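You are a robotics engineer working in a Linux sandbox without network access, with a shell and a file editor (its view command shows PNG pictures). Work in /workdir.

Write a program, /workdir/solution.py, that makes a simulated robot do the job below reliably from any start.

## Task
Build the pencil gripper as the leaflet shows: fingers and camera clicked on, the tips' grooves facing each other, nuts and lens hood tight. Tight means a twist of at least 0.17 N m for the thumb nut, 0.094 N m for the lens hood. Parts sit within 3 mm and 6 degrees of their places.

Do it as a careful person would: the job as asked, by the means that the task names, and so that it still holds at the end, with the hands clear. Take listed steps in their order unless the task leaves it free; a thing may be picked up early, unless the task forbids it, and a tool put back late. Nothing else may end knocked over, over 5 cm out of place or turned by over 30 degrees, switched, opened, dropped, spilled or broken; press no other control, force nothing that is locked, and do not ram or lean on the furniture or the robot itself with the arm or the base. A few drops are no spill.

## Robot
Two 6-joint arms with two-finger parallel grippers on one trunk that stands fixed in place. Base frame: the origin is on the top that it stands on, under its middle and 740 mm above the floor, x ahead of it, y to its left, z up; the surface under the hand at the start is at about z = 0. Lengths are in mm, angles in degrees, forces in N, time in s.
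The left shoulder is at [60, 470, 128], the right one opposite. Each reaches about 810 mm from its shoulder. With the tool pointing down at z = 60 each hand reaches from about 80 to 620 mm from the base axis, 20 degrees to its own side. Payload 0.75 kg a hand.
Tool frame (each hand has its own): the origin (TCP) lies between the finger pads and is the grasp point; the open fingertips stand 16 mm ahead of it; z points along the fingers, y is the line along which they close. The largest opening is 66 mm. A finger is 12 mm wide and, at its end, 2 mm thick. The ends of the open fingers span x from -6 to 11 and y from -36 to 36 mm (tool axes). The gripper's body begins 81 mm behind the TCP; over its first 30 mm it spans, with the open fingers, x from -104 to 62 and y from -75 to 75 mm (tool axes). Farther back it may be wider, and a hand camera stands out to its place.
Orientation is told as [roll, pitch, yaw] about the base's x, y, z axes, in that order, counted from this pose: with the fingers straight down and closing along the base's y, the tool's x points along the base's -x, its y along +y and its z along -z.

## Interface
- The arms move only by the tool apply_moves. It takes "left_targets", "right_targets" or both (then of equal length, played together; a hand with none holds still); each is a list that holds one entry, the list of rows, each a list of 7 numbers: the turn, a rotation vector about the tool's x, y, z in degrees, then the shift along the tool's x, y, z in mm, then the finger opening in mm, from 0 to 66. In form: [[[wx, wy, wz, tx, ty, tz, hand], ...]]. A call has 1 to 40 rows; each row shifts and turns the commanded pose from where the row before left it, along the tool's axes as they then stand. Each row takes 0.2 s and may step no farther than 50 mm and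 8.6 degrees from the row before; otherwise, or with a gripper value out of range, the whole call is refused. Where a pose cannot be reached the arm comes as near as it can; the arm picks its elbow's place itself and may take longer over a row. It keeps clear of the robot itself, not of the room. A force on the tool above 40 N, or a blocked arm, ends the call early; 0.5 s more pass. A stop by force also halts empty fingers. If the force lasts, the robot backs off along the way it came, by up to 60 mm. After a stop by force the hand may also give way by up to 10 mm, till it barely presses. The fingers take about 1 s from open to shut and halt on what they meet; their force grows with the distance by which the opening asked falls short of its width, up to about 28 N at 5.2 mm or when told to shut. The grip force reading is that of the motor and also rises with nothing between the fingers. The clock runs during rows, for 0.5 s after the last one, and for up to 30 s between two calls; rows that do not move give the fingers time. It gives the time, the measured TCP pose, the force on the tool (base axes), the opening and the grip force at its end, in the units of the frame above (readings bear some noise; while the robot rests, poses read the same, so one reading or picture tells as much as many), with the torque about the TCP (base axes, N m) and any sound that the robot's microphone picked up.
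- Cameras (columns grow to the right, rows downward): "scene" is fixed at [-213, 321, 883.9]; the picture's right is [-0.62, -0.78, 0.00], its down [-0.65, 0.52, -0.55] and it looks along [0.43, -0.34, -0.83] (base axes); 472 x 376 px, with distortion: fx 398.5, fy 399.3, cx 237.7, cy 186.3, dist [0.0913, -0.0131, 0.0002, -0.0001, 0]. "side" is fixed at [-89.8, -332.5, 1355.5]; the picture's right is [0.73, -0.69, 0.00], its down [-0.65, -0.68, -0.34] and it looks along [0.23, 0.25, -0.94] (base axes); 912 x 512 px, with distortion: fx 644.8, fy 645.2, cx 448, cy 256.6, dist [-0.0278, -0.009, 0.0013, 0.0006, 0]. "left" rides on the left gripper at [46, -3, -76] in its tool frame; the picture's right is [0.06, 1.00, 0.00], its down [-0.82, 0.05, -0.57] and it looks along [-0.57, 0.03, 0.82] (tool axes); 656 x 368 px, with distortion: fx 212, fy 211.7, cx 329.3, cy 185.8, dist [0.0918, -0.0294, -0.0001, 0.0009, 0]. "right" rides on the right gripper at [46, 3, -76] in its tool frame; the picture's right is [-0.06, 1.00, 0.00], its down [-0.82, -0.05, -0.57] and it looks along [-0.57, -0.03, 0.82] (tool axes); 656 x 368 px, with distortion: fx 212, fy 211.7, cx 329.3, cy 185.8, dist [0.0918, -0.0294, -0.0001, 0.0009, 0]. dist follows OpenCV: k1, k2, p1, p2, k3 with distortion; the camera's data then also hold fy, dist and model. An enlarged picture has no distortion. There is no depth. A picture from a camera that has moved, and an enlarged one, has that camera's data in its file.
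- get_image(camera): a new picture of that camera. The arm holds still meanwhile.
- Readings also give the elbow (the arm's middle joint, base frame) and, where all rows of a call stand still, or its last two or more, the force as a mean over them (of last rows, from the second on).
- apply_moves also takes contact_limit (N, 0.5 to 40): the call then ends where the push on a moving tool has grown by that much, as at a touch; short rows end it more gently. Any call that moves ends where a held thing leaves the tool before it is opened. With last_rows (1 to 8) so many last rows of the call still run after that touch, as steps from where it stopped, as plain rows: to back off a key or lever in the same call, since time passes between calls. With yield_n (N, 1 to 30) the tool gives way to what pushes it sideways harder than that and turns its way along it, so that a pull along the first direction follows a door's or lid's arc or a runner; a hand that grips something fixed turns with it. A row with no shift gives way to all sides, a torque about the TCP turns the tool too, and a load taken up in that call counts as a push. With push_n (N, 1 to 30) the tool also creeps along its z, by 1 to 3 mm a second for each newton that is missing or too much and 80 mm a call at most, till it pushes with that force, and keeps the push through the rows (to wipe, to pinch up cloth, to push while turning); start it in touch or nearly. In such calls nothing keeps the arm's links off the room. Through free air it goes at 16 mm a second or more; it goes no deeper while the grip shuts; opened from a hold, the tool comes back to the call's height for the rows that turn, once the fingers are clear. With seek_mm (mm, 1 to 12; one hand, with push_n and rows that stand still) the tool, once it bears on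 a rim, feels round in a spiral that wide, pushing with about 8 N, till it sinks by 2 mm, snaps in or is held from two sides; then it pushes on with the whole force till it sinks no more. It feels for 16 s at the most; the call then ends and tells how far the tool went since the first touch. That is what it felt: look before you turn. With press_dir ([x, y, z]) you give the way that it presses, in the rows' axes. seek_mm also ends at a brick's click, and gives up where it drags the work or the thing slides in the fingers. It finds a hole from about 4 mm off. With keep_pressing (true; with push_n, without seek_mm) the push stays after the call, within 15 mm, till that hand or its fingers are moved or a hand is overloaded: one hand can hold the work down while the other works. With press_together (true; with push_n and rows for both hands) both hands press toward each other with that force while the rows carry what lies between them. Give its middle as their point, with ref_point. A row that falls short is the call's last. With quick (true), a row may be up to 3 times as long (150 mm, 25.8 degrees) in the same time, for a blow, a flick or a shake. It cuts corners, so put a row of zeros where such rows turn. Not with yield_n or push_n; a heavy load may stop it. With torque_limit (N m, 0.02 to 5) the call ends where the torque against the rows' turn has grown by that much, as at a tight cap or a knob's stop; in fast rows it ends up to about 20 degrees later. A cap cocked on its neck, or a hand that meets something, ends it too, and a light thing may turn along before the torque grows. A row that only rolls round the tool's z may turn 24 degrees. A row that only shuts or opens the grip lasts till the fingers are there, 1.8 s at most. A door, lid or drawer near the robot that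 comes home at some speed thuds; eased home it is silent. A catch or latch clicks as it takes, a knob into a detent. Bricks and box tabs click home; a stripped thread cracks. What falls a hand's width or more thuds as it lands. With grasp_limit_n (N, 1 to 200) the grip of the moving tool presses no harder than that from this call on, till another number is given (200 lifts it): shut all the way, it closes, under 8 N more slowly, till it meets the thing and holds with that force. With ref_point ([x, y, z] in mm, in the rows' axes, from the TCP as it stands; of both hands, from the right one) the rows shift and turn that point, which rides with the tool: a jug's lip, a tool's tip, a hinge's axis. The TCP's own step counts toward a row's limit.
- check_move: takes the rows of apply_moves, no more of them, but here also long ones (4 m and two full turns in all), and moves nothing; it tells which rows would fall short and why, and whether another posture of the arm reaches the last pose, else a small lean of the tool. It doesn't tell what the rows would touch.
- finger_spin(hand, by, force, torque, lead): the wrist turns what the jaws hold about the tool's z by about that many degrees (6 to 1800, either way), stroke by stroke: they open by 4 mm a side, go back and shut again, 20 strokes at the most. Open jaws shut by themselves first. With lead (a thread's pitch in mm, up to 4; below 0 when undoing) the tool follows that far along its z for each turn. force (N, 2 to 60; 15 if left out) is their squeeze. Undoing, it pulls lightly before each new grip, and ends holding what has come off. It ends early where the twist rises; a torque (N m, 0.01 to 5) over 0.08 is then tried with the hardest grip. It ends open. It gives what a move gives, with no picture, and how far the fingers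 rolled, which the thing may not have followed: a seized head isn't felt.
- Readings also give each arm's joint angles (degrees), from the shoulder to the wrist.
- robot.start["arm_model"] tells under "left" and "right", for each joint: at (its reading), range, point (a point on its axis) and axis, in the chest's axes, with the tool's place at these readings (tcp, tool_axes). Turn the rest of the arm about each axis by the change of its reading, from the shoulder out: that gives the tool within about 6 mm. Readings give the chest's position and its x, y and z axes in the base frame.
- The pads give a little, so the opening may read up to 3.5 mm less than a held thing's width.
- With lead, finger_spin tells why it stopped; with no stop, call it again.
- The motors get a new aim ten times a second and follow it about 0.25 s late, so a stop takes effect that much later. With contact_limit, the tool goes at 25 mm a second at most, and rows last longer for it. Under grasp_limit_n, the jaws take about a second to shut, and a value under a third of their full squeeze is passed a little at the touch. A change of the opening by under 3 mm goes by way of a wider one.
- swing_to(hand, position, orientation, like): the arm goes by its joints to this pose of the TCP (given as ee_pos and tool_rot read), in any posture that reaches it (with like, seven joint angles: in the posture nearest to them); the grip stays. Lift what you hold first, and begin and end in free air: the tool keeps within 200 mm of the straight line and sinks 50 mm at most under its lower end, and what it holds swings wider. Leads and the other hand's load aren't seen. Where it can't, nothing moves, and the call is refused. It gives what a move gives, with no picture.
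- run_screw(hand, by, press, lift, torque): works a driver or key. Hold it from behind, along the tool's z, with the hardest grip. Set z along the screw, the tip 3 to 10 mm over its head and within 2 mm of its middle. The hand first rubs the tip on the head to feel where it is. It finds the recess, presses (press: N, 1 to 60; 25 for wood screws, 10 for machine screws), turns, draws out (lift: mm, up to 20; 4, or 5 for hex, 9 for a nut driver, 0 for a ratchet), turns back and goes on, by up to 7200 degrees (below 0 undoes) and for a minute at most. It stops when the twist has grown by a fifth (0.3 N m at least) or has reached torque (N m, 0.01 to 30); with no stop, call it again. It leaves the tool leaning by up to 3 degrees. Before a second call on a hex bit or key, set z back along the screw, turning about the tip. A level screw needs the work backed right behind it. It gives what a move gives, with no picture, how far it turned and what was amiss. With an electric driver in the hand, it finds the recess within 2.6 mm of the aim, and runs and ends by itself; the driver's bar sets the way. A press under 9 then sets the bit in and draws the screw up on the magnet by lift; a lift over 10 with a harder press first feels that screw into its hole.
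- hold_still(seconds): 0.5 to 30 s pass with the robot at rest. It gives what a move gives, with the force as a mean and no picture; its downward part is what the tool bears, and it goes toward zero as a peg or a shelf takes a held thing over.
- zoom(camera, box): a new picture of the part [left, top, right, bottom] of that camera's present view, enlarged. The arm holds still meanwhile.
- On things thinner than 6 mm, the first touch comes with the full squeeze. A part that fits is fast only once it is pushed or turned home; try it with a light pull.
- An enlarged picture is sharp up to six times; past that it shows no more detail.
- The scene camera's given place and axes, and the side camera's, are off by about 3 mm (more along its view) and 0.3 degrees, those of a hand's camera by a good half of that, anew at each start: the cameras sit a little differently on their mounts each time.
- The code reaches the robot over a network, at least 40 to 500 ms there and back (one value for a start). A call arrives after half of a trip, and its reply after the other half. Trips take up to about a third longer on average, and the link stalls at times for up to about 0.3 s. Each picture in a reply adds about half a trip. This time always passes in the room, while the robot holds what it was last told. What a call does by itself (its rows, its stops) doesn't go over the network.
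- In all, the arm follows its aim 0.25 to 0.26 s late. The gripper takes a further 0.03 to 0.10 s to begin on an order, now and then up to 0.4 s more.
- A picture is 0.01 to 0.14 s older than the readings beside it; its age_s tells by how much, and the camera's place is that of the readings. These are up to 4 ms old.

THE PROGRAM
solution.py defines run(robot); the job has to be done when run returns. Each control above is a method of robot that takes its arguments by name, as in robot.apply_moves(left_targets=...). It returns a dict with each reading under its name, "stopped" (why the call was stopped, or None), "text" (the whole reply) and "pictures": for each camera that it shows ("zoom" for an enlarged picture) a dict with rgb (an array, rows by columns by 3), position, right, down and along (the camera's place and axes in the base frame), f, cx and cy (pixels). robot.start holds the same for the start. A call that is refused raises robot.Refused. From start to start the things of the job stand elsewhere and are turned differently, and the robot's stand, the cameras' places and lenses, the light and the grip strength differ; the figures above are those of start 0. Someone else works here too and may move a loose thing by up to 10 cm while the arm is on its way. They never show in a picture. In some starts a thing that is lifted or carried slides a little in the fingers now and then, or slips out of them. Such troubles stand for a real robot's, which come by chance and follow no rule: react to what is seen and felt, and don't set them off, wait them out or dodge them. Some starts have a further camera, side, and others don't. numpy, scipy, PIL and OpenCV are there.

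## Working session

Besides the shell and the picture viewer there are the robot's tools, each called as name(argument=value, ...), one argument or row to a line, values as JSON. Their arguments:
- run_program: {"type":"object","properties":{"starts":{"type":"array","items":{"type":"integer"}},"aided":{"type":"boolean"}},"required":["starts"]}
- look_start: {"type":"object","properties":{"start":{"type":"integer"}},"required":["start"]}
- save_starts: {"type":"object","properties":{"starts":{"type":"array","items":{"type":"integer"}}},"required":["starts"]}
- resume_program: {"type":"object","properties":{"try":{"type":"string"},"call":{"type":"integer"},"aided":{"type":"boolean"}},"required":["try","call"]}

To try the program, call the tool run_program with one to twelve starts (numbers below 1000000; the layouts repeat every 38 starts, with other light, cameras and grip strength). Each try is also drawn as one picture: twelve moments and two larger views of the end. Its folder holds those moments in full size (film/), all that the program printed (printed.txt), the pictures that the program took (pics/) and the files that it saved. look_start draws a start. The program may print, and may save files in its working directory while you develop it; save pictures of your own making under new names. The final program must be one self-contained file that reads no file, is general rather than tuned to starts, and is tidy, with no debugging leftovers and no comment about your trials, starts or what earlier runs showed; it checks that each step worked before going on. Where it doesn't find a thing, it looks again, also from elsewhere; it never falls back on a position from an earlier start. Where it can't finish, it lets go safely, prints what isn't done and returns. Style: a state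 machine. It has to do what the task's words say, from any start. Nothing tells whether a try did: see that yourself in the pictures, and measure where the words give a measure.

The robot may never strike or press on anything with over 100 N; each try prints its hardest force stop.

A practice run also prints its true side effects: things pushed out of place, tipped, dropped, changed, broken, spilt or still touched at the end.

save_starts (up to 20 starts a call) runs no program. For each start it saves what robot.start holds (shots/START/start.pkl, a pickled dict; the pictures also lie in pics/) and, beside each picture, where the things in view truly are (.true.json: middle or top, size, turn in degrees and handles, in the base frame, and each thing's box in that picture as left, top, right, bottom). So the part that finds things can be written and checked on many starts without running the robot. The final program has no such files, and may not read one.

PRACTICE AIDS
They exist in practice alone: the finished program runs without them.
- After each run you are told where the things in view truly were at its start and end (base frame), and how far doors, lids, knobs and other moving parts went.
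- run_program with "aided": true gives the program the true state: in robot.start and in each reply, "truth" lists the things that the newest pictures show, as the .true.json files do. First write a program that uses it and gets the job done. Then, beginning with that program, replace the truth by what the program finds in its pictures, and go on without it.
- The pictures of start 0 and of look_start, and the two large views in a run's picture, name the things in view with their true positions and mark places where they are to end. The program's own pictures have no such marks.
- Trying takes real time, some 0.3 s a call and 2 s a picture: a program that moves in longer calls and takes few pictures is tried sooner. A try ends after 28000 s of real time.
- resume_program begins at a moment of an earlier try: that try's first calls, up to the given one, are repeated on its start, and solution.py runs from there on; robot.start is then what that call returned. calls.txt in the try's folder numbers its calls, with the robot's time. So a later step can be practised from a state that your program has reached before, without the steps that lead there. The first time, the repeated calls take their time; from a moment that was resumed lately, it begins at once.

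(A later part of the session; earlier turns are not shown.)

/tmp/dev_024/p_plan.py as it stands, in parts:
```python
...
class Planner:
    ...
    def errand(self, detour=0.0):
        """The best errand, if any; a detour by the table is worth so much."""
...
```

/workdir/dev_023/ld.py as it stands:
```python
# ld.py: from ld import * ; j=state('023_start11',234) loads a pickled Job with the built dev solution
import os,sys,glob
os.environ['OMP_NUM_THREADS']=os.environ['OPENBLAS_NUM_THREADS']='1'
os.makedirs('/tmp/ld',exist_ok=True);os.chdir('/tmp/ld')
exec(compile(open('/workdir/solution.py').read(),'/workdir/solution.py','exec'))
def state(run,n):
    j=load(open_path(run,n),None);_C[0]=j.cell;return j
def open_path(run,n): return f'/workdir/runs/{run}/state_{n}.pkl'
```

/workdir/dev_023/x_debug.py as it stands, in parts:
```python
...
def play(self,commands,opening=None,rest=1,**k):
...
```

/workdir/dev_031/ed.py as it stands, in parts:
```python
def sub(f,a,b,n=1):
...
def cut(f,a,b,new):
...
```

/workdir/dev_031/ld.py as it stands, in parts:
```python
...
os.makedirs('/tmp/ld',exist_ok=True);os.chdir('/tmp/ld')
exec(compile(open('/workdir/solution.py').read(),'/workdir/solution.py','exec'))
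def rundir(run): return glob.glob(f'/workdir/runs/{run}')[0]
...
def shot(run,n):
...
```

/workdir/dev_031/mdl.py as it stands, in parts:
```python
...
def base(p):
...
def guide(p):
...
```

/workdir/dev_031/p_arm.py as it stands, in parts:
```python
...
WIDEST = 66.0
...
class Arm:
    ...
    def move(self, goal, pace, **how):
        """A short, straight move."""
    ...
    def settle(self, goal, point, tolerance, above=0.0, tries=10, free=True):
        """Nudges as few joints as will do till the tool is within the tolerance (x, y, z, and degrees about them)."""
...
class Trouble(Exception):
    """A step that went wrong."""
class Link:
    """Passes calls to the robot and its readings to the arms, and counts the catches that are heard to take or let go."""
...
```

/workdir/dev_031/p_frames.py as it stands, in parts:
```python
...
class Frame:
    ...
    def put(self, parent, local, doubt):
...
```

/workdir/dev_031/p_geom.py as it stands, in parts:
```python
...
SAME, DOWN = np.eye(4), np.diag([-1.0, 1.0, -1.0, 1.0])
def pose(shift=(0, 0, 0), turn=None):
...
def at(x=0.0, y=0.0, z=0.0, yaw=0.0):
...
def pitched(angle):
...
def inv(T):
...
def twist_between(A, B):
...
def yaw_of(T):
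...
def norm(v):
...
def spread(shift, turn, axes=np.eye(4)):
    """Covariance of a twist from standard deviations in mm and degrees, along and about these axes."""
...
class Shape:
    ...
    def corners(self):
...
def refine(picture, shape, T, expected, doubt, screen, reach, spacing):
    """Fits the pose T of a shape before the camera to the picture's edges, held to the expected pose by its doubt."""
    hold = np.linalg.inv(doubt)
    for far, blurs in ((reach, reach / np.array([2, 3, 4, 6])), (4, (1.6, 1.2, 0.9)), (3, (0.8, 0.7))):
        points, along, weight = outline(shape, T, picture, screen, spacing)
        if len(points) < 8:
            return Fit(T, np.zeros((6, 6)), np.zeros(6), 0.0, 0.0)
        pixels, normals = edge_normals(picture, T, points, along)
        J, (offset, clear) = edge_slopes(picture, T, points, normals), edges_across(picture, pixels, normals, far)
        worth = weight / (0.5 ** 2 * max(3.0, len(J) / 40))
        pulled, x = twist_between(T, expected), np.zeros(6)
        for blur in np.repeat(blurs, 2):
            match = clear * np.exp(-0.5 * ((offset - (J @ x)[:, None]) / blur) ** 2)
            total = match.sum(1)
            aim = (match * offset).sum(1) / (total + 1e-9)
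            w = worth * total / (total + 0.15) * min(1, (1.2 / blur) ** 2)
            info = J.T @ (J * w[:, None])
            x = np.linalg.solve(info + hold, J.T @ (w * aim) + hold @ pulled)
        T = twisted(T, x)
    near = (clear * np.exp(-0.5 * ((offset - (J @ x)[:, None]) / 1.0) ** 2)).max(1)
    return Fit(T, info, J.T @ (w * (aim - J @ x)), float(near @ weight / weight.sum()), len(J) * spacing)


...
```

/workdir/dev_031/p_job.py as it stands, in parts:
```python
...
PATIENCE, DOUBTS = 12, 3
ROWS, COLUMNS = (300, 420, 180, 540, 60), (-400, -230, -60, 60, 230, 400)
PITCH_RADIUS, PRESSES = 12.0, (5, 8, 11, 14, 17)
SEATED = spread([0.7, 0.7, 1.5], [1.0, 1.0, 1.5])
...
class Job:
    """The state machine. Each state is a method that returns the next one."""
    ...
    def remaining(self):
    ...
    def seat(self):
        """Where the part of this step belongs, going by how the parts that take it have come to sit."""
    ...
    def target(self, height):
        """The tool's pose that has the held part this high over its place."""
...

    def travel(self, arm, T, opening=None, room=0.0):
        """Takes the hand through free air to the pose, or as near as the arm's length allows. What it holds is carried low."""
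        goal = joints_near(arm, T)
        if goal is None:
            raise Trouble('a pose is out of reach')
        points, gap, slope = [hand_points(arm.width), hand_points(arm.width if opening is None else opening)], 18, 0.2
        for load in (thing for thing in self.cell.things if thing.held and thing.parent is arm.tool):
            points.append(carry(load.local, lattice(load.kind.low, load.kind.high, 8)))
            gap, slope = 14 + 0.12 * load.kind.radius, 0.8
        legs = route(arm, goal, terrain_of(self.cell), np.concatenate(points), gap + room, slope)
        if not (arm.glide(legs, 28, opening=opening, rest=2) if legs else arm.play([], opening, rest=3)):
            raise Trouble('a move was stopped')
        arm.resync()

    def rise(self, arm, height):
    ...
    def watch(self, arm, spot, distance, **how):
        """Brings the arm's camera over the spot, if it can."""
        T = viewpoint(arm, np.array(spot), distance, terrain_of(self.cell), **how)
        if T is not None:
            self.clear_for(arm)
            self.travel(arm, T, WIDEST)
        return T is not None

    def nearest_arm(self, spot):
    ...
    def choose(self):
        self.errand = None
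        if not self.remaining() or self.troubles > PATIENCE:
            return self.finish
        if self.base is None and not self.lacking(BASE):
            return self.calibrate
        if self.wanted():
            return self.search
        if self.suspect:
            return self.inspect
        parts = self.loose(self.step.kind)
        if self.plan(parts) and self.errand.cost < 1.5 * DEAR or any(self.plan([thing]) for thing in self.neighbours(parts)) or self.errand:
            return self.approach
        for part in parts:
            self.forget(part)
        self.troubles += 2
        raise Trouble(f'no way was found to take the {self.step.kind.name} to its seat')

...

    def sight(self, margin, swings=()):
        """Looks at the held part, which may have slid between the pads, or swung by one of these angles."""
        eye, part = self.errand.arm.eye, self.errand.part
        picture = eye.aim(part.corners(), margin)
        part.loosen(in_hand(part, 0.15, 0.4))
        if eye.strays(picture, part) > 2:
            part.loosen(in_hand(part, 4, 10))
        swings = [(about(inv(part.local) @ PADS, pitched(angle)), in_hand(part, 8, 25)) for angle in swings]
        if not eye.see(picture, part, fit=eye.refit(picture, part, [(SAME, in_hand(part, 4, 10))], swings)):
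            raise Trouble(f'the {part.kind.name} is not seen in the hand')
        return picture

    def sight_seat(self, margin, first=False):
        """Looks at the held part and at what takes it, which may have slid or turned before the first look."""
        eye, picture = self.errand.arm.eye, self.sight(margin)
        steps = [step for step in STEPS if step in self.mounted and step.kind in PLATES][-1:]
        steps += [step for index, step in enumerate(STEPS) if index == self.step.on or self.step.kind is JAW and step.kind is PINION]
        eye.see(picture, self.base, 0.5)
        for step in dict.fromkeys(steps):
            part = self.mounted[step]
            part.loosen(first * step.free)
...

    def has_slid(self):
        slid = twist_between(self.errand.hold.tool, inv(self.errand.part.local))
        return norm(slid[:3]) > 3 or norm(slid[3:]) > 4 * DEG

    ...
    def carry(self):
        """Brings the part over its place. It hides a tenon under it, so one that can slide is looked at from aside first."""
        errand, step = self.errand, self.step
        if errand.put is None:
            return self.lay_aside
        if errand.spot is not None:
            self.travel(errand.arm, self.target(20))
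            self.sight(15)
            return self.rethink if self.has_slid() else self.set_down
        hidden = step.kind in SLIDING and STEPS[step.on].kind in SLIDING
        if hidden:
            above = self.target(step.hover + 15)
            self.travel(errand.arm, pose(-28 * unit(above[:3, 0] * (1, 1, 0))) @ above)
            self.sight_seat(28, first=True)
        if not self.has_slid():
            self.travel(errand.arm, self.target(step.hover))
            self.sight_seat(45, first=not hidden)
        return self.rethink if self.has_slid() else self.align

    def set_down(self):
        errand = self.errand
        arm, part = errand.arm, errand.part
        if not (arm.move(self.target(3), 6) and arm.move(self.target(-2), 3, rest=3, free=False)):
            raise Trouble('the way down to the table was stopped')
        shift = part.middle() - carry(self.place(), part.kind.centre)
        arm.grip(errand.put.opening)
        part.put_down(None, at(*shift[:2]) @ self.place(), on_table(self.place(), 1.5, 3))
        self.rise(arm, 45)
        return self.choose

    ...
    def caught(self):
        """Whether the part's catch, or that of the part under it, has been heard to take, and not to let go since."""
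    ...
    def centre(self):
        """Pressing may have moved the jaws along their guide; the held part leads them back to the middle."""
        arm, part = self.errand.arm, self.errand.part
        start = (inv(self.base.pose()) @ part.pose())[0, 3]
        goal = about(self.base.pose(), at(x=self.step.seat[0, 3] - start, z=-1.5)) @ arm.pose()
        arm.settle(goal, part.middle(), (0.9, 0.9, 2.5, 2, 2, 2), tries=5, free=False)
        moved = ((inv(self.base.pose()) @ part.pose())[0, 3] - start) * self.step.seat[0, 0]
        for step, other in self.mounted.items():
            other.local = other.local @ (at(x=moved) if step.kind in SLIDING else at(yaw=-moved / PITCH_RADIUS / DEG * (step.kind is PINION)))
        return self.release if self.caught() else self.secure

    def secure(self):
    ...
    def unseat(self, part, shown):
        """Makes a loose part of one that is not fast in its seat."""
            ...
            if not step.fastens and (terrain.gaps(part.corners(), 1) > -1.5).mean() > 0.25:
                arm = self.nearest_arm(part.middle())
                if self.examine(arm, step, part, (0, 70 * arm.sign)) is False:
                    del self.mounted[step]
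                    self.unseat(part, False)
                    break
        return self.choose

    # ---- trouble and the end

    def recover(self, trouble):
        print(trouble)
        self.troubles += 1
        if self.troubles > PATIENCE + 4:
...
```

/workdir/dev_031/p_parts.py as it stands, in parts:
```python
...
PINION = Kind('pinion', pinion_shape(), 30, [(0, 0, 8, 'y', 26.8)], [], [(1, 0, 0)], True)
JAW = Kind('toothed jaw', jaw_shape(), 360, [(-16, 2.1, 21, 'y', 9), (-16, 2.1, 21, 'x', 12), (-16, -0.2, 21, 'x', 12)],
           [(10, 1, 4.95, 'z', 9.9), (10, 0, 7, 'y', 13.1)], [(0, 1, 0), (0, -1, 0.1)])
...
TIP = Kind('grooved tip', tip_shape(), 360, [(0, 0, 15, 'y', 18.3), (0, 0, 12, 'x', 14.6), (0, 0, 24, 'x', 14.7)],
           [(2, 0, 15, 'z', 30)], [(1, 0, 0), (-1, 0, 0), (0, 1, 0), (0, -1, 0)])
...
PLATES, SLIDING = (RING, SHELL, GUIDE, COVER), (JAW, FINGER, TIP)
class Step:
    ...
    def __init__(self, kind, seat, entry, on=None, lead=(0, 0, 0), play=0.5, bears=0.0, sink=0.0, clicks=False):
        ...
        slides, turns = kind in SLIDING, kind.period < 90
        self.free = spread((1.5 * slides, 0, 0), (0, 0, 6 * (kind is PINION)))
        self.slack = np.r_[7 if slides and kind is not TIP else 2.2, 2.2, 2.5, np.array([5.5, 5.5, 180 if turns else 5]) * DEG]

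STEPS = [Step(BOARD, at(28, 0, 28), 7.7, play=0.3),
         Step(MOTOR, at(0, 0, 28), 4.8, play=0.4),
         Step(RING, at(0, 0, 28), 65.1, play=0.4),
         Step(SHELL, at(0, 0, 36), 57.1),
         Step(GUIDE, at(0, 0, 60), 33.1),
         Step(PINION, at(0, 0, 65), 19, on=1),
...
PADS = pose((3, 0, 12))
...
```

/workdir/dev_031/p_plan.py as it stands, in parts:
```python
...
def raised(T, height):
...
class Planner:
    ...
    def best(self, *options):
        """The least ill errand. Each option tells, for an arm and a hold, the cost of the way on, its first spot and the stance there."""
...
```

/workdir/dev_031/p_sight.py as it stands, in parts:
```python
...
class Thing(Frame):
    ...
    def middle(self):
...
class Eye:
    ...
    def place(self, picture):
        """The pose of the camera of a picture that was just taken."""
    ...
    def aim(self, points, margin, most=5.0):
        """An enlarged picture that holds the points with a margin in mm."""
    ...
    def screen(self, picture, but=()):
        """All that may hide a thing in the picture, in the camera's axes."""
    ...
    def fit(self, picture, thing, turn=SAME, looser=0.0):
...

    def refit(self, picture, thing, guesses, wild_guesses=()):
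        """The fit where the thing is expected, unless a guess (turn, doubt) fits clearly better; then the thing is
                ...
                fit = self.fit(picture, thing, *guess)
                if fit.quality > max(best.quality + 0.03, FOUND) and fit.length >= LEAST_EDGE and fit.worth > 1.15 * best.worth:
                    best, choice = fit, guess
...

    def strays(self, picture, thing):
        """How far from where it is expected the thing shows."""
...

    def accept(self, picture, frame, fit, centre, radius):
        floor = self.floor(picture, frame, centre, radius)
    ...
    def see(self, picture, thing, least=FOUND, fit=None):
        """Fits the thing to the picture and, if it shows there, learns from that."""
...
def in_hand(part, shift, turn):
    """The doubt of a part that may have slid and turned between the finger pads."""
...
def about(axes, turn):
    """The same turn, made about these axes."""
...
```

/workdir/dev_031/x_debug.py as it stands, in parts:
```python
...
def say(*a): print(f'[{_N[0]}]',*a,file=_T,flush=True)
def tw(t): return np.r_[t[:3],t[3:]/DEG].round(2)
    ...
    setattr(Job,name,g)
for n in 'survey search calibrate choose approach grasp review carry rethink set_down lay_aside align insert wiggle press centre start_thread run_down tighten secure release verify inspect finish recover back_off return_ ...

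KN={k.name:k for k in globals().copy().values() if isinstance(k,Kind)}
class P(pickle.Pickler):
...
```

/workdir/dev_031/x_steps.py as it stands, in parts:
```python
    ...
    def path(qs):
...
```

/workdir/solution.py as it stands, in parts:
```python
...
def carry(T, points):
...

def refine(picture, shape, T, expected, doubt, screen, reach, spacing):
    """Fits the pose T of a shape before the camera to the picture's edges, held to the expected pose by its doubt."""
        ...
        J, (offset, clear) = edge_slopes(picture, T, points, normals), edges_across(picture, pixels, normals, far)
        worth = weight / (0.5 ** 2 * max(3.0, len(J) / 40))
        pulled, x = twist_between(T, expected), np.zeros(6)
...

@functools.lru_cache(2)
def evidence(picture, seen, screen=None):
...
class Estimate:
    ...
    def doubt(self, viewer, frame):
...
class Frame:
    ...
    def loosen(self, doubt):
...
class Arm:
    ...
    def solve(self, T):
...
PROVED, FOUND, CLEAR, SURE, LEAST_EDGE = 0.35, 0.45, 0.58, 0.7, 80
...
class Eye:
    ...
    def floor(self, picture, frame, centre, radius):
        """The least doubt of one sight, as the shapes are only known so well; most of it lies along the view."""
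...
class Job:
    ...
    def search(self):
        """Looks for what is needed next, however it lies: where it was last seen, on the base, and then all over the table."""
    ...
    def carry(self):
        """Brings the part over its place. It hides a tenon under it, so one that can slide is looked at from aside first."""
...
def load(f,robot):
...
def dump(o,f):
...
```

View /tmp/v.png

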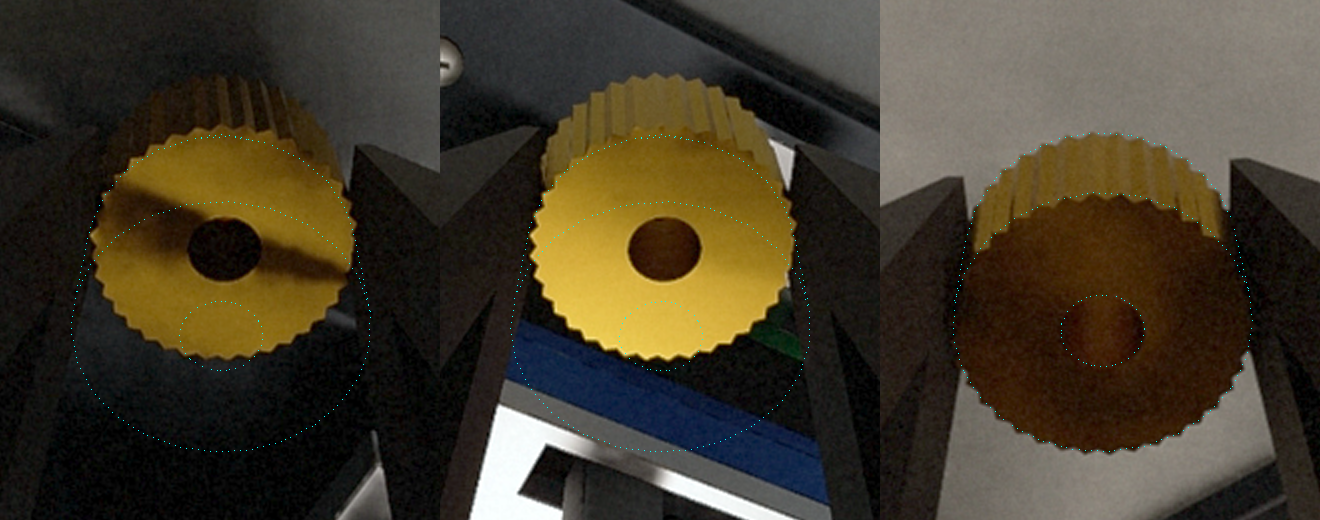

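```bash
cd /workdir/dev; cat > /tmp/a.py <<'E'
exec(open('/workdir/dev/ld.py').read())
for run,n in (('031_start47',536),('031_start47',540)):
    j,eye,p=shot(run,n);part=j.errand.part
    T0=inv(eye.place(p))@part.pose();sc=eye.screen(p,[part])
    for turn,D in ((SAME,0),(SAME,in_hand(part,4,10)),(SAME,in_hand(part,8,25)),(at(z=-5),in_hand(part,3,5)),(at(z=-10),in_hand(part,3,5)),(at(z=-10),in_hand(part,1,2))):
        t=time.process_time();f=eye.fit(p,part,turn,D);print(n,turn[2,3],'q %.2f n %d'%(f.quality,f.length),tw(twist_between(T0,f.T)),'%.1fs'%(time.process_time()-t))
E
python /tmp/a.py; python tr.py 031_start47 520 535 -v | sed 's/lag \[[^]]*\] //; s/ Mz.* w / w /; s/apply //' | cut -c1-170; grep -o "things \[.*" ../runs/031_start47/trace.txt | head -1
```

```text
536 0.0 q 0.38 n 811 [-0.59 -0.21 -0.57 -2.33  0.03 -0.08] 0.1s
536 0.0 q 0.39 n 811 [-5.3  -0.6  -4.97 -2.88 21.65  3.74] 0.2s
536 0.0 q 0.38 n 785 [-12.35  -1.74  -1.44  -4.41  38.82  -0.53] 1.0s
536 -5.0 q 0.78 n 660 [ -0.19  -0.71 -14.02  -2.35   0.41   0.39] 0.1s
536 -10.0 q 0.78 n 670 [ -0.1   -0.72 -14.07  -2.35   0.26   0.15] 0.1s
536 -10.0 q 0.78 n 681 [ -0.14  -0.63 -14.06  -2.1    0.34   0.15] 0.0s
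540 0.0 q 0.36 n 830 [-0.59  0.03 -1.36 -1.43  1.49  0.03] 0.1s
540 0.0 q 0.39 n 724 [-3.89 -1.72 -9.01 -2.69  2.41 -0.46] 0.2s
540 0.0 q 0.35 n 789 [-6.45 -1.43 -4.92 -5.86  0.89  5.09] 1.2s
540 -5.0 q 0.82 n 671 [ -0.23  -0.66 -13.78  -2.26   0.26  -0.15] 0.1s
540 -10.0 q 0.82 n 667 [ -0.22  -0.68 -13.79  -2.32   0.2   -0.61] 0.1s
540 -10.0 q 0.82 n 667 [ -0.2   -0.57 -13.8   -1.99   0.19   0.48] 0.1s
520 l 40 [402.9 37.9 204.9] F [2.2 -2.3 1.1] w 64.0 g 0.0 
521 l 13 [403.9 39. 71.] F [1. -0.8 2.8] w 64.0 g 0.0 
522 swing l 0 [403.7 39.1 70.6] F [-5.2 6.1 -2.6] w 64.0 g 0.0 
523 fit left thumb nut q 0.78 n 688 f 636 moved [0.09 -0.14 0.21 -0.13 -0.21 0.92] 
524 == grasp 10 cpu 108
524 plan left thumb nut [404. 37. 0.] tilt 0 cost 0.6 lean 0 w 23.7 open 37.7 31.7 yaw -156 
525 l 4 [403.7 37.4 66.3] F [-8.6 11.6 -1.] w 38.1 g 0.1 
526 l 8 [405.4 37.3 30.4] F [1.4 -1.3 2.7] w 38.1 g 0.0 
527 l 3 [403.7 37.1 25.6] F [-5.6 7.3 0.8] w 38.1 g 0.0 
528 l 3 [404.5 38.1 25.5] F [6. -8.4 -1.5] w 38.1 g 0.0 
529 l 3 [403.7 38.4 23.9] F [10. -13.8 -1.5] w 38.1 g 0.0 
530 l 3 [403.7 38.5 24.3] F [9.7 -13.6 -1.4] w 38.1 g 0.1 
531 l 3 [403.8 37.2 24.4] F [9.8 -13.4 -1.4] w 38.1 g 0.0 
532 l 3 [404.5 37.6 25.3] F [8.8 -12.2 -2.] w 38.1 g 0.0 
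533 l 1 [404.2 38.3 24.6] F [6. -7.9 1.3] w 38.1 g 0.0 
534 l 3 [403.9 38.5 21.8] F [7.4 -9.7 1.7] w 22.8 g 33.0 
535 l 5 [402. 41.1 37.9] F [0.3 -0.1 -5.2] h 16.2 w 22.9 g 32.6 
535 == review 10 cpu 108
things [('ring', 275, 167, 0.85), ('base', 328, 3, 0.87), ('tip', 384, -104, 0.84), ('cover', 404, 325, 0.8), ('pinion', 418, 148, 0.81), ('board', 524, 132, 0.84), ('jaw', 535, -18, 0.82), ('nut', 404, 37, 0.89), ('camera', 462, -36, 0.74), ('shell', 180, 37, 0.92), ('guide', 171, 312, 0.85), ('nut', 303, -337, 0.85), ('finger', 372, -175, 0.8), ('jaw', 444, -260, 0.83), ('tip', 432, -369, 0.79), ('motor', 226, -68, 0.84), ('finger', 227, -289, 0.82), ('hood', 119, -254, 0.94), ('bearing', 209, -194, 0.69), ('post', 519, -222, 0.8)]
```

```bash
cd /workdir/dev; cat > /tmp/c.py <<'E'
exec(open('/workdir/dev/ld.py').read())
import re,pickle,inspect
src=open('/workdir/solution.py').read()
a=src.index('def refine(');b=src.index('@functools.lru_cache(2)')
code=src[a:b].replace("(0.5 ** 2 * max(3.0, len(J) / 40))","(0.5 ** 2 * max(3.0, len(J) / 40) + (ERR * picture.f / carry(T, points)[:, 2]) ** 2 * len(J) / 12)")
exec(code)
out=[]
for d in sorted(glob.glob('/workdir/runs/031_start*'))[int(sys.argv[1])::2]:
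    run=os.path.basename(d)
    for n in sorted(int(re.search(r'pic_(\d+)',f)[1]) for f in glob.glob(d+'/pic_*.gz')):
        try: j,eye,p=shot(run,n)
        except Exception as x: continue
        if not(j.errand and j.errand.part.held and j.errand.part.parent is eye.arm.tool): continue
        part=j.errand.part
        part.loosen(in_hand(part,.15,.4))
        T0=inv(eye.place(p))@part.pose()
        D=j.cell.estimate.doubt(eye.frame,part)+eye.floor(p,part,part.kind.centre,part.kind.radius)
        row=[]
        for ERR in (0,.1,.2):
            f=eye.fit(p,part);t=twist_between(T0,f.T);g=eye.fit(p,part,SAME,in_hand(part,4,10));u=twist_between(T0,g.T)
            row.append((f.quality,np.sqrt(t@np.linalg.solve(D,t)),tw(t),g.quality,tw(u),g.quality>max(f.quality+.03,FOUND) and g.worth>1.15*f.worth))
        out.append((run[9:],n,part.kind.name.split()[-1],p.f,row))
pickle.dump(out,open('/tmp/held%s.pkl'%sys.argv[1],'wb'))
E
time (python /tmp/c.py 0 & python /tmp/c.py 1; wait); cat > /tmp/d.py <<'E'
import pickle,numpy as np
o=pickle.load(open('/tmp/held0.pkl','rb'))+pickle.load(open('/tmp/held1.pkl','rb'))
for i in range(3):
    print('ERR',i,'q',np.percentile([x[4][i][0] for x in o],[1,5,50]).round(2),'maha',np.percentile([x[4][i][1] for x in o],[50,90,95,98,99]).round(1))
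    for x in o:
        q,m,t,g,u,take=x[4][i]
        if m>3.5 or take: print('  ',x[0],x[1],x[2],'q %.2f maha %.1f'%(q,m),t[[0,2,4]].round(1).tolist(),*(['LOOSE %.2f'%g,u[[0,2,4]].round(1).tolist()] if take else []))
E
python /tmp/d.py
```

```text
ERR 0 q [0.57 0.62 0.75] maha [1.  1.8 2.2 3.  3.7]
   34 728 tip q 0.75 maha 6.4 [3.0, 2.6, -6.7]
   42 156 ring q 0.44 maha 6.1 [1.2, -2.4, -1.3] LOOSE 0.90 [1.1, 0.1, -9.6]
   46 150 motor q 0.70 maha 4.2 [1.8, -3.2, -1.2]
   46 154 motor q 0.74 maha 1.2 [0.3, 0.1, -0.7] LOOSE 0.78 [-3.7, 3.7, 6.1]
   46 160 motor q 0.60 maha 1.6 [0.3, 0.6, -0.8] LOOSE 0.67 [1.4, 0.5, -1.8]
   46 165 motor q 0.58 maha 3.5 [-0.8, -1.2, 1.5]
   46 294 guide q 0.79 maha 10.1 [-0.2, -5.9, 0.2]
   57 542 nut q 0.87 maha 3.6 [1.6, -1.3, 0.4]
   57 886 tip q 0.72 maha 1.2 [0.5, -0.2, -0.6] LOOSE 0.77 [9.2, 0.5, -17.7]
   32 865 tip q 0.70 maha 4.5 [1.6, 2.4, -5.6]
   40 88 board q 0.78 maha 3.6 [1.1, 0.2, -2.8]
   40 843 post q 0.72 maha 3.8 [1.1, -4.2, 1.5]
   45 238 guide q 0.72 maha 10.2 [-0.4, -4.9, 0.8]
   47 249 shell q 0.82 maha 10.6 [-0.2, -4.7, 0.4]
   47 927 tip q 0.71 maha 3.8 [-0.5, 1.0, 1.5]
   47 930 tip q 0.80 maha 4.0 [0.0, 0.7, 0.8]
   50 845 camera q 0.59 maha 1.6 [0.2, 0.5, -1.0] LOOSE 0.67 [-0.2, 2.0, -1.6]
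ERR 1 q [0.55 0.61 0.75] maha [0.8 1.5 1.8 2.3 3. ]
   42 156 ring q 0.38 maha 2.7 [0.0, -0.5, -0.4] LOOSE 0.90 [1.1, 0.1, -9.6]
   46 154 motor q 0.73 maha 0.7 [-0.0, 0.3, -0.1] LOOSE 0.78 [-3.7, 3.6, 6.2]
   46 160 motor q 0.54 maha 0.8 [0.0, 0.6, -0.3] LOOSE 0.67 [1.5, 0.5, -1.9]
   46 294 guide q 0.73 maha 9.6 [-0.1, -5.7, 0.5] LOOSE 0.82 [-0.3, -6.3, 0.0]
   57 886 tip q 0.72 maha 1.1 [0.4, -0.2, -0.5] LOOSE 0.78 [9.1, 0.6, -17.7]
   32 865 tip q 0.67 maha 4.1 [1.7, 1.7, -5.2]
   45 238 guide q 0.66 maha 9.7 [-0.4, -4.6, 1.0] LOOSE 0.77 [-0.1, -5.8, 0.2]
   45 811 post q 0.60 maha 2.3 [0.8, -2.5, 0.7] LOOSE 0.68 [1.0, -3.3, 1.0]
   47 249 shell q 0.64 maha 9.3 [0.5, -4.6, 1.3] LOOSE 0.84 [-0.2, -5.1, 0.4]
   47 930 tip q 0.77 maha 3.6 [-0.0, 0.7, 0.6]
   47 1024 camera q 0.64 maha 0.3 [-0.1, 0.2, -0.1] LOOSE 0.70 [0.0, 0.2, -1.5]
   50 845 camera q 0.58 maha 1.2 [0.2, 0.2, -0.8] LOOSE 0.66 [-0.2, 2.0, -1.5]
   59 599 nut q 0.62 maha 0.5 [-0.1, -0.7, 0.2] LOOSE 0.67 [-1.5, -0.6, 3.7]
ERR 2 q [0.51 0.6  0.74] maha [0.6 1.1 1.4 1.7 2.2]
   18 336 jaw q 0.73 maha 0.8 [-0.2, 0.2, 0.2] LOOSE 0.76 [-0.3, 0.4, 0.4]
   18 863 camera q 0.58 maha 0.4 [0.2, -0.2, 0.0] LOOSE 0.62 [-0.1, 1.1, -0.2]
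   34 935 camera q 0.63 maha 0.7 [-0.2, 0.5, -0.4] LOOSE 0.68 [-0.4, 0.9, -0.8]
   42 156 ring q 0.36 maha 0.7 [0.0, -0.1, -0.1] LOOSE 0.90 [1.1, 0.1, -9.6]
   42 843 hood q 0.55 maha 2.6 [0.6, 0.0, -0.1] LOOSE 0.71 [0.8, -0.0, 0.0]
   46 154 motor q 0.73 maha 0.5 [-0.0, 0.2, -0.0] LOOSE 0.78 [-3.7, 3.5, 6.4]
   46 160 motor q 0.57 maha 0.6 [0.1, 0.4, -0.2] LOOSE 0.66 [1.5, 0.5, -1.9]
   46 167 motor q 0.57 maha 0.7 [-0.3, 0.3, 0.3] LOOSE 0.63 [0.8, 0.0, -3.1]
   46 294 guide q 0.33 maha 3.3 [0.6, -1.6, -0.1] LOOSE 0.82 [-0.3, -6.3, 0.1]
   46 656 nut q 0.65 maha 1.2 [-0.2, 0.1, 0.2] LOOSE 0.75 [-0.4, 0.1, 0.5]
   46 675 nut q 0.59 maha 1.7 [0.2, -0.4, 0.3] LOOSE 0.70 [0.6, -0.4, -0.5]
   46 843 finger q 0.67 maha 1.2 [0.0, 0.2, -0.1] LOOSE 0.80 [0.0, -1.3, -0.2]
   57 126 motor q 0.66 maha 0.2 [-0.0, 0.1, -0.0] LOOSE 0.72 [-0.2, 0.9, -0.9]
   57 400 bearing q 0.66 maha 0.7 [0.3, -0.5, 0.2] LOOSE 0.76 [-0.3, 1.1, 1.2]
   57 704 finger q 0.75 maha 1.4 [0.2, 0.2, -0.0] LOOSE 0.83 [0.4, 0.8, -0.2]
   57 879 tip q 0.69 maha 0.9 [0.1, 0.2, 0.1] LOOSE 0.77 [0.1, -0.2, 0.2]
   57 999 camera q 0.62 maha 0.6 [0.0, 0.3, -0.3] LOOSE 0.69 [-0.2, 1.0, -0.5]
   32 99 board q 0.71 maha 0.6 [0.1, 0.2, -0.3] LOOSE 0.80 [0.0, 1.0, -0.7]
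   32 830 finger q 0.64 maha 0.7 [0.1, 0.3, -0.2] LOOSE 0.69 [0.3, 0.7, -0.5]
   32 865 tip q 0.65 maha 1.2 [-0.6, 0.3, 0.2] LOOSE 0.71 [1.7, 2.3, -5.6]
   40 839 post q 0.63 maha 1.7 [-0.6, 1.2, -0.0] LOOSE 0.68 [-1.2, 3.9, -1.1]
   40 843 post q 0.51 maha 0.8 [0.2, -0.9, 0.2] LOOSE 0.69 [1.0, -3.9, 1.4]
   40 851 post q 0.65 maha 1.1 [-0.6, 0.7, 0.1] LOOSE 0.70 [-0.7, 1.0, -0.0]
   40 879 camera q 0.60 maha 0.3 [-0.2, 0.3, 0.1] LOOSE 0.66 [-0.5, 1.0, 0.1]
   45 238 guide q 0.31 maha 1.2 [0.2, -0.6, -0.1] LOOSE 0.77 [-0.1, -5.8, 0.2]
   45 811 post q 0.51 maha 0.7 [0.3, -0.8, -0.0] LOOSE 0.65 [1.0, -3.0, 0.9]
   47 249 shell q 0.26 maha 3.5 [0.9, -1.8, 0.5] LOOSE 0.84 [-0.2, -5.1, 0.4]
   47 405 jaw q 0.62 maha 1.3 [0.1, 0.8, -0.4] LOOSE 0.75 [0.2, 1.3, -0.8]
   47 416 jaw q 0.69 maha 0.5 [-0.1, 0.2, -0.0] LOOSE 0.75 [-0.2, 0.3, 0.0]
   47 927 tip q 0.50 maha 1.8 [-0.2, 0.6, 0.2] LOOSE 0.71 [-0.5, 1.0, 1.5]
   47 930 tip q 0.67 maha 2.8 [-0.2, 0.7, 0.2] LOOSE 0.80 [0.0, 0.7, 0.8]
   50 407 bearing q 0.60 maha 0.5 [-0.2, 0.2, -0.1] LOOSE 0.64 [-0.6, 0.6, 0.2]
   50 845 camera q 0.53 maha 0.7 [0.2, 0.0, -0.5] LOOSE 0.66 [-0.2, 2.0, -1.5]
   59 102 board q 0.60 maha 0.5 [-0.0, 0.1, 0.3] LOOSE 0.68 [-0.2, -1.0, 1.7]
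   59 431 bearing q 0.66 maha 0.5 [-0.0, -0.2, 0.1] LOOSE 0.72 [0.0, -0.4, 0.4]
   59 599 nut q 0.60 maha 0.4 [-0.0, -0.5, -0.0] LOOSE 0.67 [-1.4, -0.5, 3.6]
   59 603 nut q 0.65 maha 1.0 [-0.1, 0.1, 0.4] LOOSE 0.71 [-0.4, 0.1, 1.2]
real	7m2.141s
user	13m31.689s
sys	0m3.874s
```

```bash
cd /workdir/dev
cat > /tmp/e.py <<'E'
from ed import *
sub('p_geom.py',"""        worth = weight / (0.5 ** 2 * max(3.0, len(J) / 40))
""","""        model_error = 0.1 * picture.f / carry(T, points)[:, 2]
        worth = weight / (0.5 ** 2 * max(3.0, len(J) / 40) + model_error ** 2 * len(J) / 12)
""")
sub('p_sight.py',"def refit(self, picture, thing, guesses, wild_guesses=()):","def refit(self, picture, thing, guesses, wild_guesses=(), better=1.15):")
sub('p_sight.py',"fit.worth > 1.15 * best.worth","fit.worth > better * best.worth")
cut('p_sight.py',"    def strays(","    def accept(",'''    def has_sunk(self, picture, thing):
        """Whether the thing shows clearly away from where it is expected, and not higher."""
        shift = carry(self.place(picture) @ self.fit(picture, thing).T, thing.kind.centre) - thing.middle()
        return norm(shift) > 2 and shift[2] < 0.5

''')
sub('p_parts.py',"self.free = spread((1.5 * slides, 0, 0)","self.free = spread((2.5 * slides, 0, 0)")
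sub('p_parts.py',"7 if slides and kind is not TIP else 2.2","7 if slides else 2.2")
cut('p_job.py',"    def sight(self","    def has_slid(",'''    def sight(self, margin, swings=()):
        """Looks at the held part, which may have slid down between the pads, or swung by one of these angles."""
        eye, part = self.errand.arm.eye, self.errand.part
        picture, loose = eye.aim(part.corners(), margin), in_hand(part, 4, 10)
        part.loosen(in_hand(part, 0.15, 0.4) + loose * eye.has_sunk(picture, part))
        wild = [(pose(-10 * part.pose()[2, :3]), loose)]
        wild += [(about(inv(part.local) @ PADS, pitched(angle)), in_hand(part, 8, 25)) for angle in swings]
        if not eye.see(picture, part, fit=eye.refit(picture, part, [(SAME, loose)], wild, 1.3)):
            raise Trouble(f'the {part.kind.name} is not seen in the hand')
        return picture

    def sight_seat(self, margin):
        """Looks at the held part and at what takes it."""
        eye, picture = self.errand.arm.eye, self.sight(margin)
        steps = [step for step in STEPS if step in self.mounted and step.kind in PLATES][-1:]
        steps += [step for index, step in enumerate(STEPS) if index == self.step.on or self.step.kind is JAW and step.kind is PINION]
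        for thing in (self.base, *(self.mounted[step] for step in dict.fromkeys(steps))):
            eye.see(picture, thing, 0.5)

''')
cut('p_job.py',"        hidden = step.kind in SLIDING","    def set_down(",'''        for other, part in self.mounted.items():
            part.loosen(other.free)
        if step.kind in SLIDING and STEPS[step.on].kind in SLIDING:
            yaw = yaw_of(self.target(0) @ DOWN)
            self.examine(errand.arm, STEPS[step.on], self.mounted[STEPS[step.on]], (yaw, 0, 70 * errand.arm.sign))
        self.travel(errand.arm, self.target(step.hover))
        self.sight_seat(45)
        return self.rethink if self.has_slid() else self.align

''')
sub('p_job.py','so one that can slide is looked at from aside first."""','so one that can slide is looked at from afar first."""')
sub('p_job.py',"""            self.travel(arm, T, WIDEST)
        return T is not None""","""            self.travel(arm, T, None if self.loads(arm) else WIDEST)
        return T is not None""")
sub('p_job.py',"for load in (thing for thing in self.cell.things if thing.held and thing.parent is arm.tool):","for load in self.loads(arm):")
sub('p_job.py',"    def travel(self",'''    def loads(self, arm):
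        return [thing for thing in self.cell.things if thing.held and thing.parent is arm.tool]

    def travel(self''')
cut('p_job.py',"        moved = ((inv(self.base.pose()) @ part.pose())[0, 3] - start)","        return self.release if self.caught() else self.secure",'''        for step, other in self.mounted.items():
            if step.free.any():
                other.put(self.base, step.seat, SEATED + step.free)
''')
sub('p_job.py',"""        if not self.remaining() or self.troubles > PATIENCE:
            return self.finish
""","""        if self.troubles > PATIENCE:
            return self.finish
        if not self.remaining():
            return self.true_up
""")
sub('p_job.py',"    # ---- trouble and the end\n",'''    def true_up(self):
        """Looks at the tips last of all, since mounting them may have left the jaws off their places along the guide."""
        for step in (step for step in STEPS if step.kind is TIP):
            part, arm = self.mounted[step], self.nearest_arm(self.mounted[step].middle())
            seated = self.examine(arm, step, part, (0, 70 * arm.sign, -40 * arm.sign))
            if not seated:
                del self.mounted[step]
                self.unseat(part, seated)
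                raise Trouble('a tip has left its seat')
            off = part.local[0, 3] - step.seat[0, 3]
            if abs(off) > TRUE_ENOUGH:
                self.troubles += 3
                self.pinch(arm, at(part.local[0, 3] - np.clip(off, -2.5, 2.5), 0, step.seat[2, 3]))
                return self.choose
        return self.finish

    def pinch(self, arm, seat):
        """Closes the fingers to a tip's width round this place on the base, which leads the tip there."""
        tool = self.base.pose() @ seat @ at(z=35, yaw=90) @ DOWN @ at(x=-3)
        self.travel(arm, raised(tool, 25), 25)
        for goal in (raised(tool, 14), tool):
            arm.move(goal, 4)
            arm.settle(goal, carry(goal, (0, 0, 16)), (0.6, 0.6, 1.5, 2, 2, 2), tries=6)
        for opening in (14, 25):
            arm.play([], opening, rest=3)
        self.rise(arm, 45)

    # ---- trouble and the end
''')
sub('p_job.py',"PITCH_RADIUS, PRESSES = 12.0, (5, 8, 11, 14, 17)","PITCH_RADIUS, PRESSES, TRUE_ENOUGH = 12.0, (5, 8, 11, 14, 17), 1.2")
sub('x_debug.py',"verify inspect finish","verify inspect true_up finish")
sub('x_debug.py',"KN={k.name","""_ex=Job.examine
def examine(self,arm,step,part,yaws):
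    r=_ex(self,arm,step,part,yaws)
    if _S[0]!='verify': say('   EXAMINED',part.kind.name,r,tw(twist_between(step.seat,part.local)))
    return r
Job.examine=examine
_take=Link.call
def call2(self,name,**k):
    r=_take(self,name,**k)
    if name in('zoom','get_image') and r.get('truth') and _S[0] in('true_up','verify','carry'): say('   TRUTH',[(t['name'].split()[-1],t['centre'][1],t['tilt']) for t in r['truth'] if t['name'].split()[-1] in('jaw','finger','tip') and t['centre'][2]>60])
    return r
Link.call=call2
KN={k.name""")
E
cp /tmp/e.py ./e_tmp.py; python e_tmp.py; rm e_tmp.py; sed -n '/def centre/,/def secure/p' p_job.py; cat x_e2.py | head -20; cat build.py; ls ../runs/031_start32/state_*|tail -30 | xargs -n1 basename | tr '\n' ' '; for s in 32 40 47; do grep '== \(choose 1[2-9]\|finish\)' ../runs/031_start$s/trace.txt | cut -d' ' -f1,4 | tr '\n' ' '; echo; done
```

```text
    def centre(self):
        """Pressing may have moved the jaws along their guide; the held part leads them back to the middle."""
        arm, part = self.errand.arm, self.errand.part
        start = (inv(self.base.pose()) @ part.pose())[0, 3]
        goal = about(self.base.pose(), at(x=self.step.seat[0, 3] - start, z=-1.5)) @ arm.pose()
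        arm.settle(goal, part.middle(), (0.9, 0.9, 2.5, 2, 2, 2), tries=5, free=False)
        for step, other in self.mounted.items():
            if step.free.any():
                other.put(self.base, step.seat, SEATED + step.free)
        return self.release if self.caught() else self.secure

    def secure(self):
from x_t2 import *
NAMES={'gripper motor':MOTOR,'wrist camera':CAMERA}
def refresh(self,r):
    for t in r.get('truth',[]):
        k=NAMES.get(t['name']) or KINDS.get(t['name'])
        if k is None or t['foot_top_z'][0]>20: continue
        L=self.loose(k)
        if not L: continue
        p=min(L,key=lambda p:norm(carry(p.pose(),k.centre)[:2]-t['centre'][:2]));d=norm(carry(p.pose(),k.centre)[:2]-t['centre'][:2])
        if 5<d<130:
            say('TRUTH moved',t);p.put(None,at(*t['centre'][:2],0,t['yaw'])@at(*-k.centre[:2]),on_table(1,2))
_v=Job.verify
def verify(self):
    n=_v(self);say('TRUTH',[(t['name'],t['centre'],t['yaw'],t['tilt'],t['foot_top_z']) for t in self.cell.link.reply.get('truth',[]) if t['foot_top_z'][0]>20][-4:])
    self.cell.link.call('get_image',camera='side');refresh(self,self.cell.link.reply);return n
Job.verify=verify
_n=[0]
def recover(self,trouble):
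    say('TROUBLE',trouble);_n[0]+=1
    if 'not where' in str(trouble) and _n[0]<4:
# build.py [extra dev files...]: concatenates the parts into ../solution.py
import sys,re,os
parts=[p for p in 'p_geom p_frames p_arm p_parts p_sight p_find p_plan p_job'.split() if os.path.exists(f'/workdir/dev/{p}.py')]
out=''
for p in parts+sys.argv[1:]:
    s=open(f'/workdir/dev/{p}.py').read();s=re.sub(r'^from [px]_\w+ import \*\n+','',s,flags=re.M)
    out+=s.rstrip('\n')+'\n\n\n'
open('/workdir/solution.py','w').write(out.rstrip('\n')+'\n')
compile(out,'solution.py','exec');print(out.count('\n'),'lines')
state_1009.gz state_108.gz state_1278.gz state_144.gz state_183.gz state_219.gz state_255.gz state_283.gz state_341.gz state_373.gz state_411.gz state_441.gz state_526.gz state_60.gz state_651.gz state_674.gz state_74.gz state_780.gz state_818.gz state_854.gz state_894.gz state_937.gz state_982.gz [780] 12 [818] 13 [854] 14 [894] 15 [937] 16 [982] 17 [1009] 18 [1278] 19 [1278] 19 
[673] 12 [707] 13 [748] 14 [781] 15 [824] 16 [861] 17 [888] 18 [1130] 19 [1130] 19 
[778] 12 [816] 13 [848] 14 [890] 15 [954] 16 [986] 17 [1033] 18 [1304] 19 [1304] 19 
```

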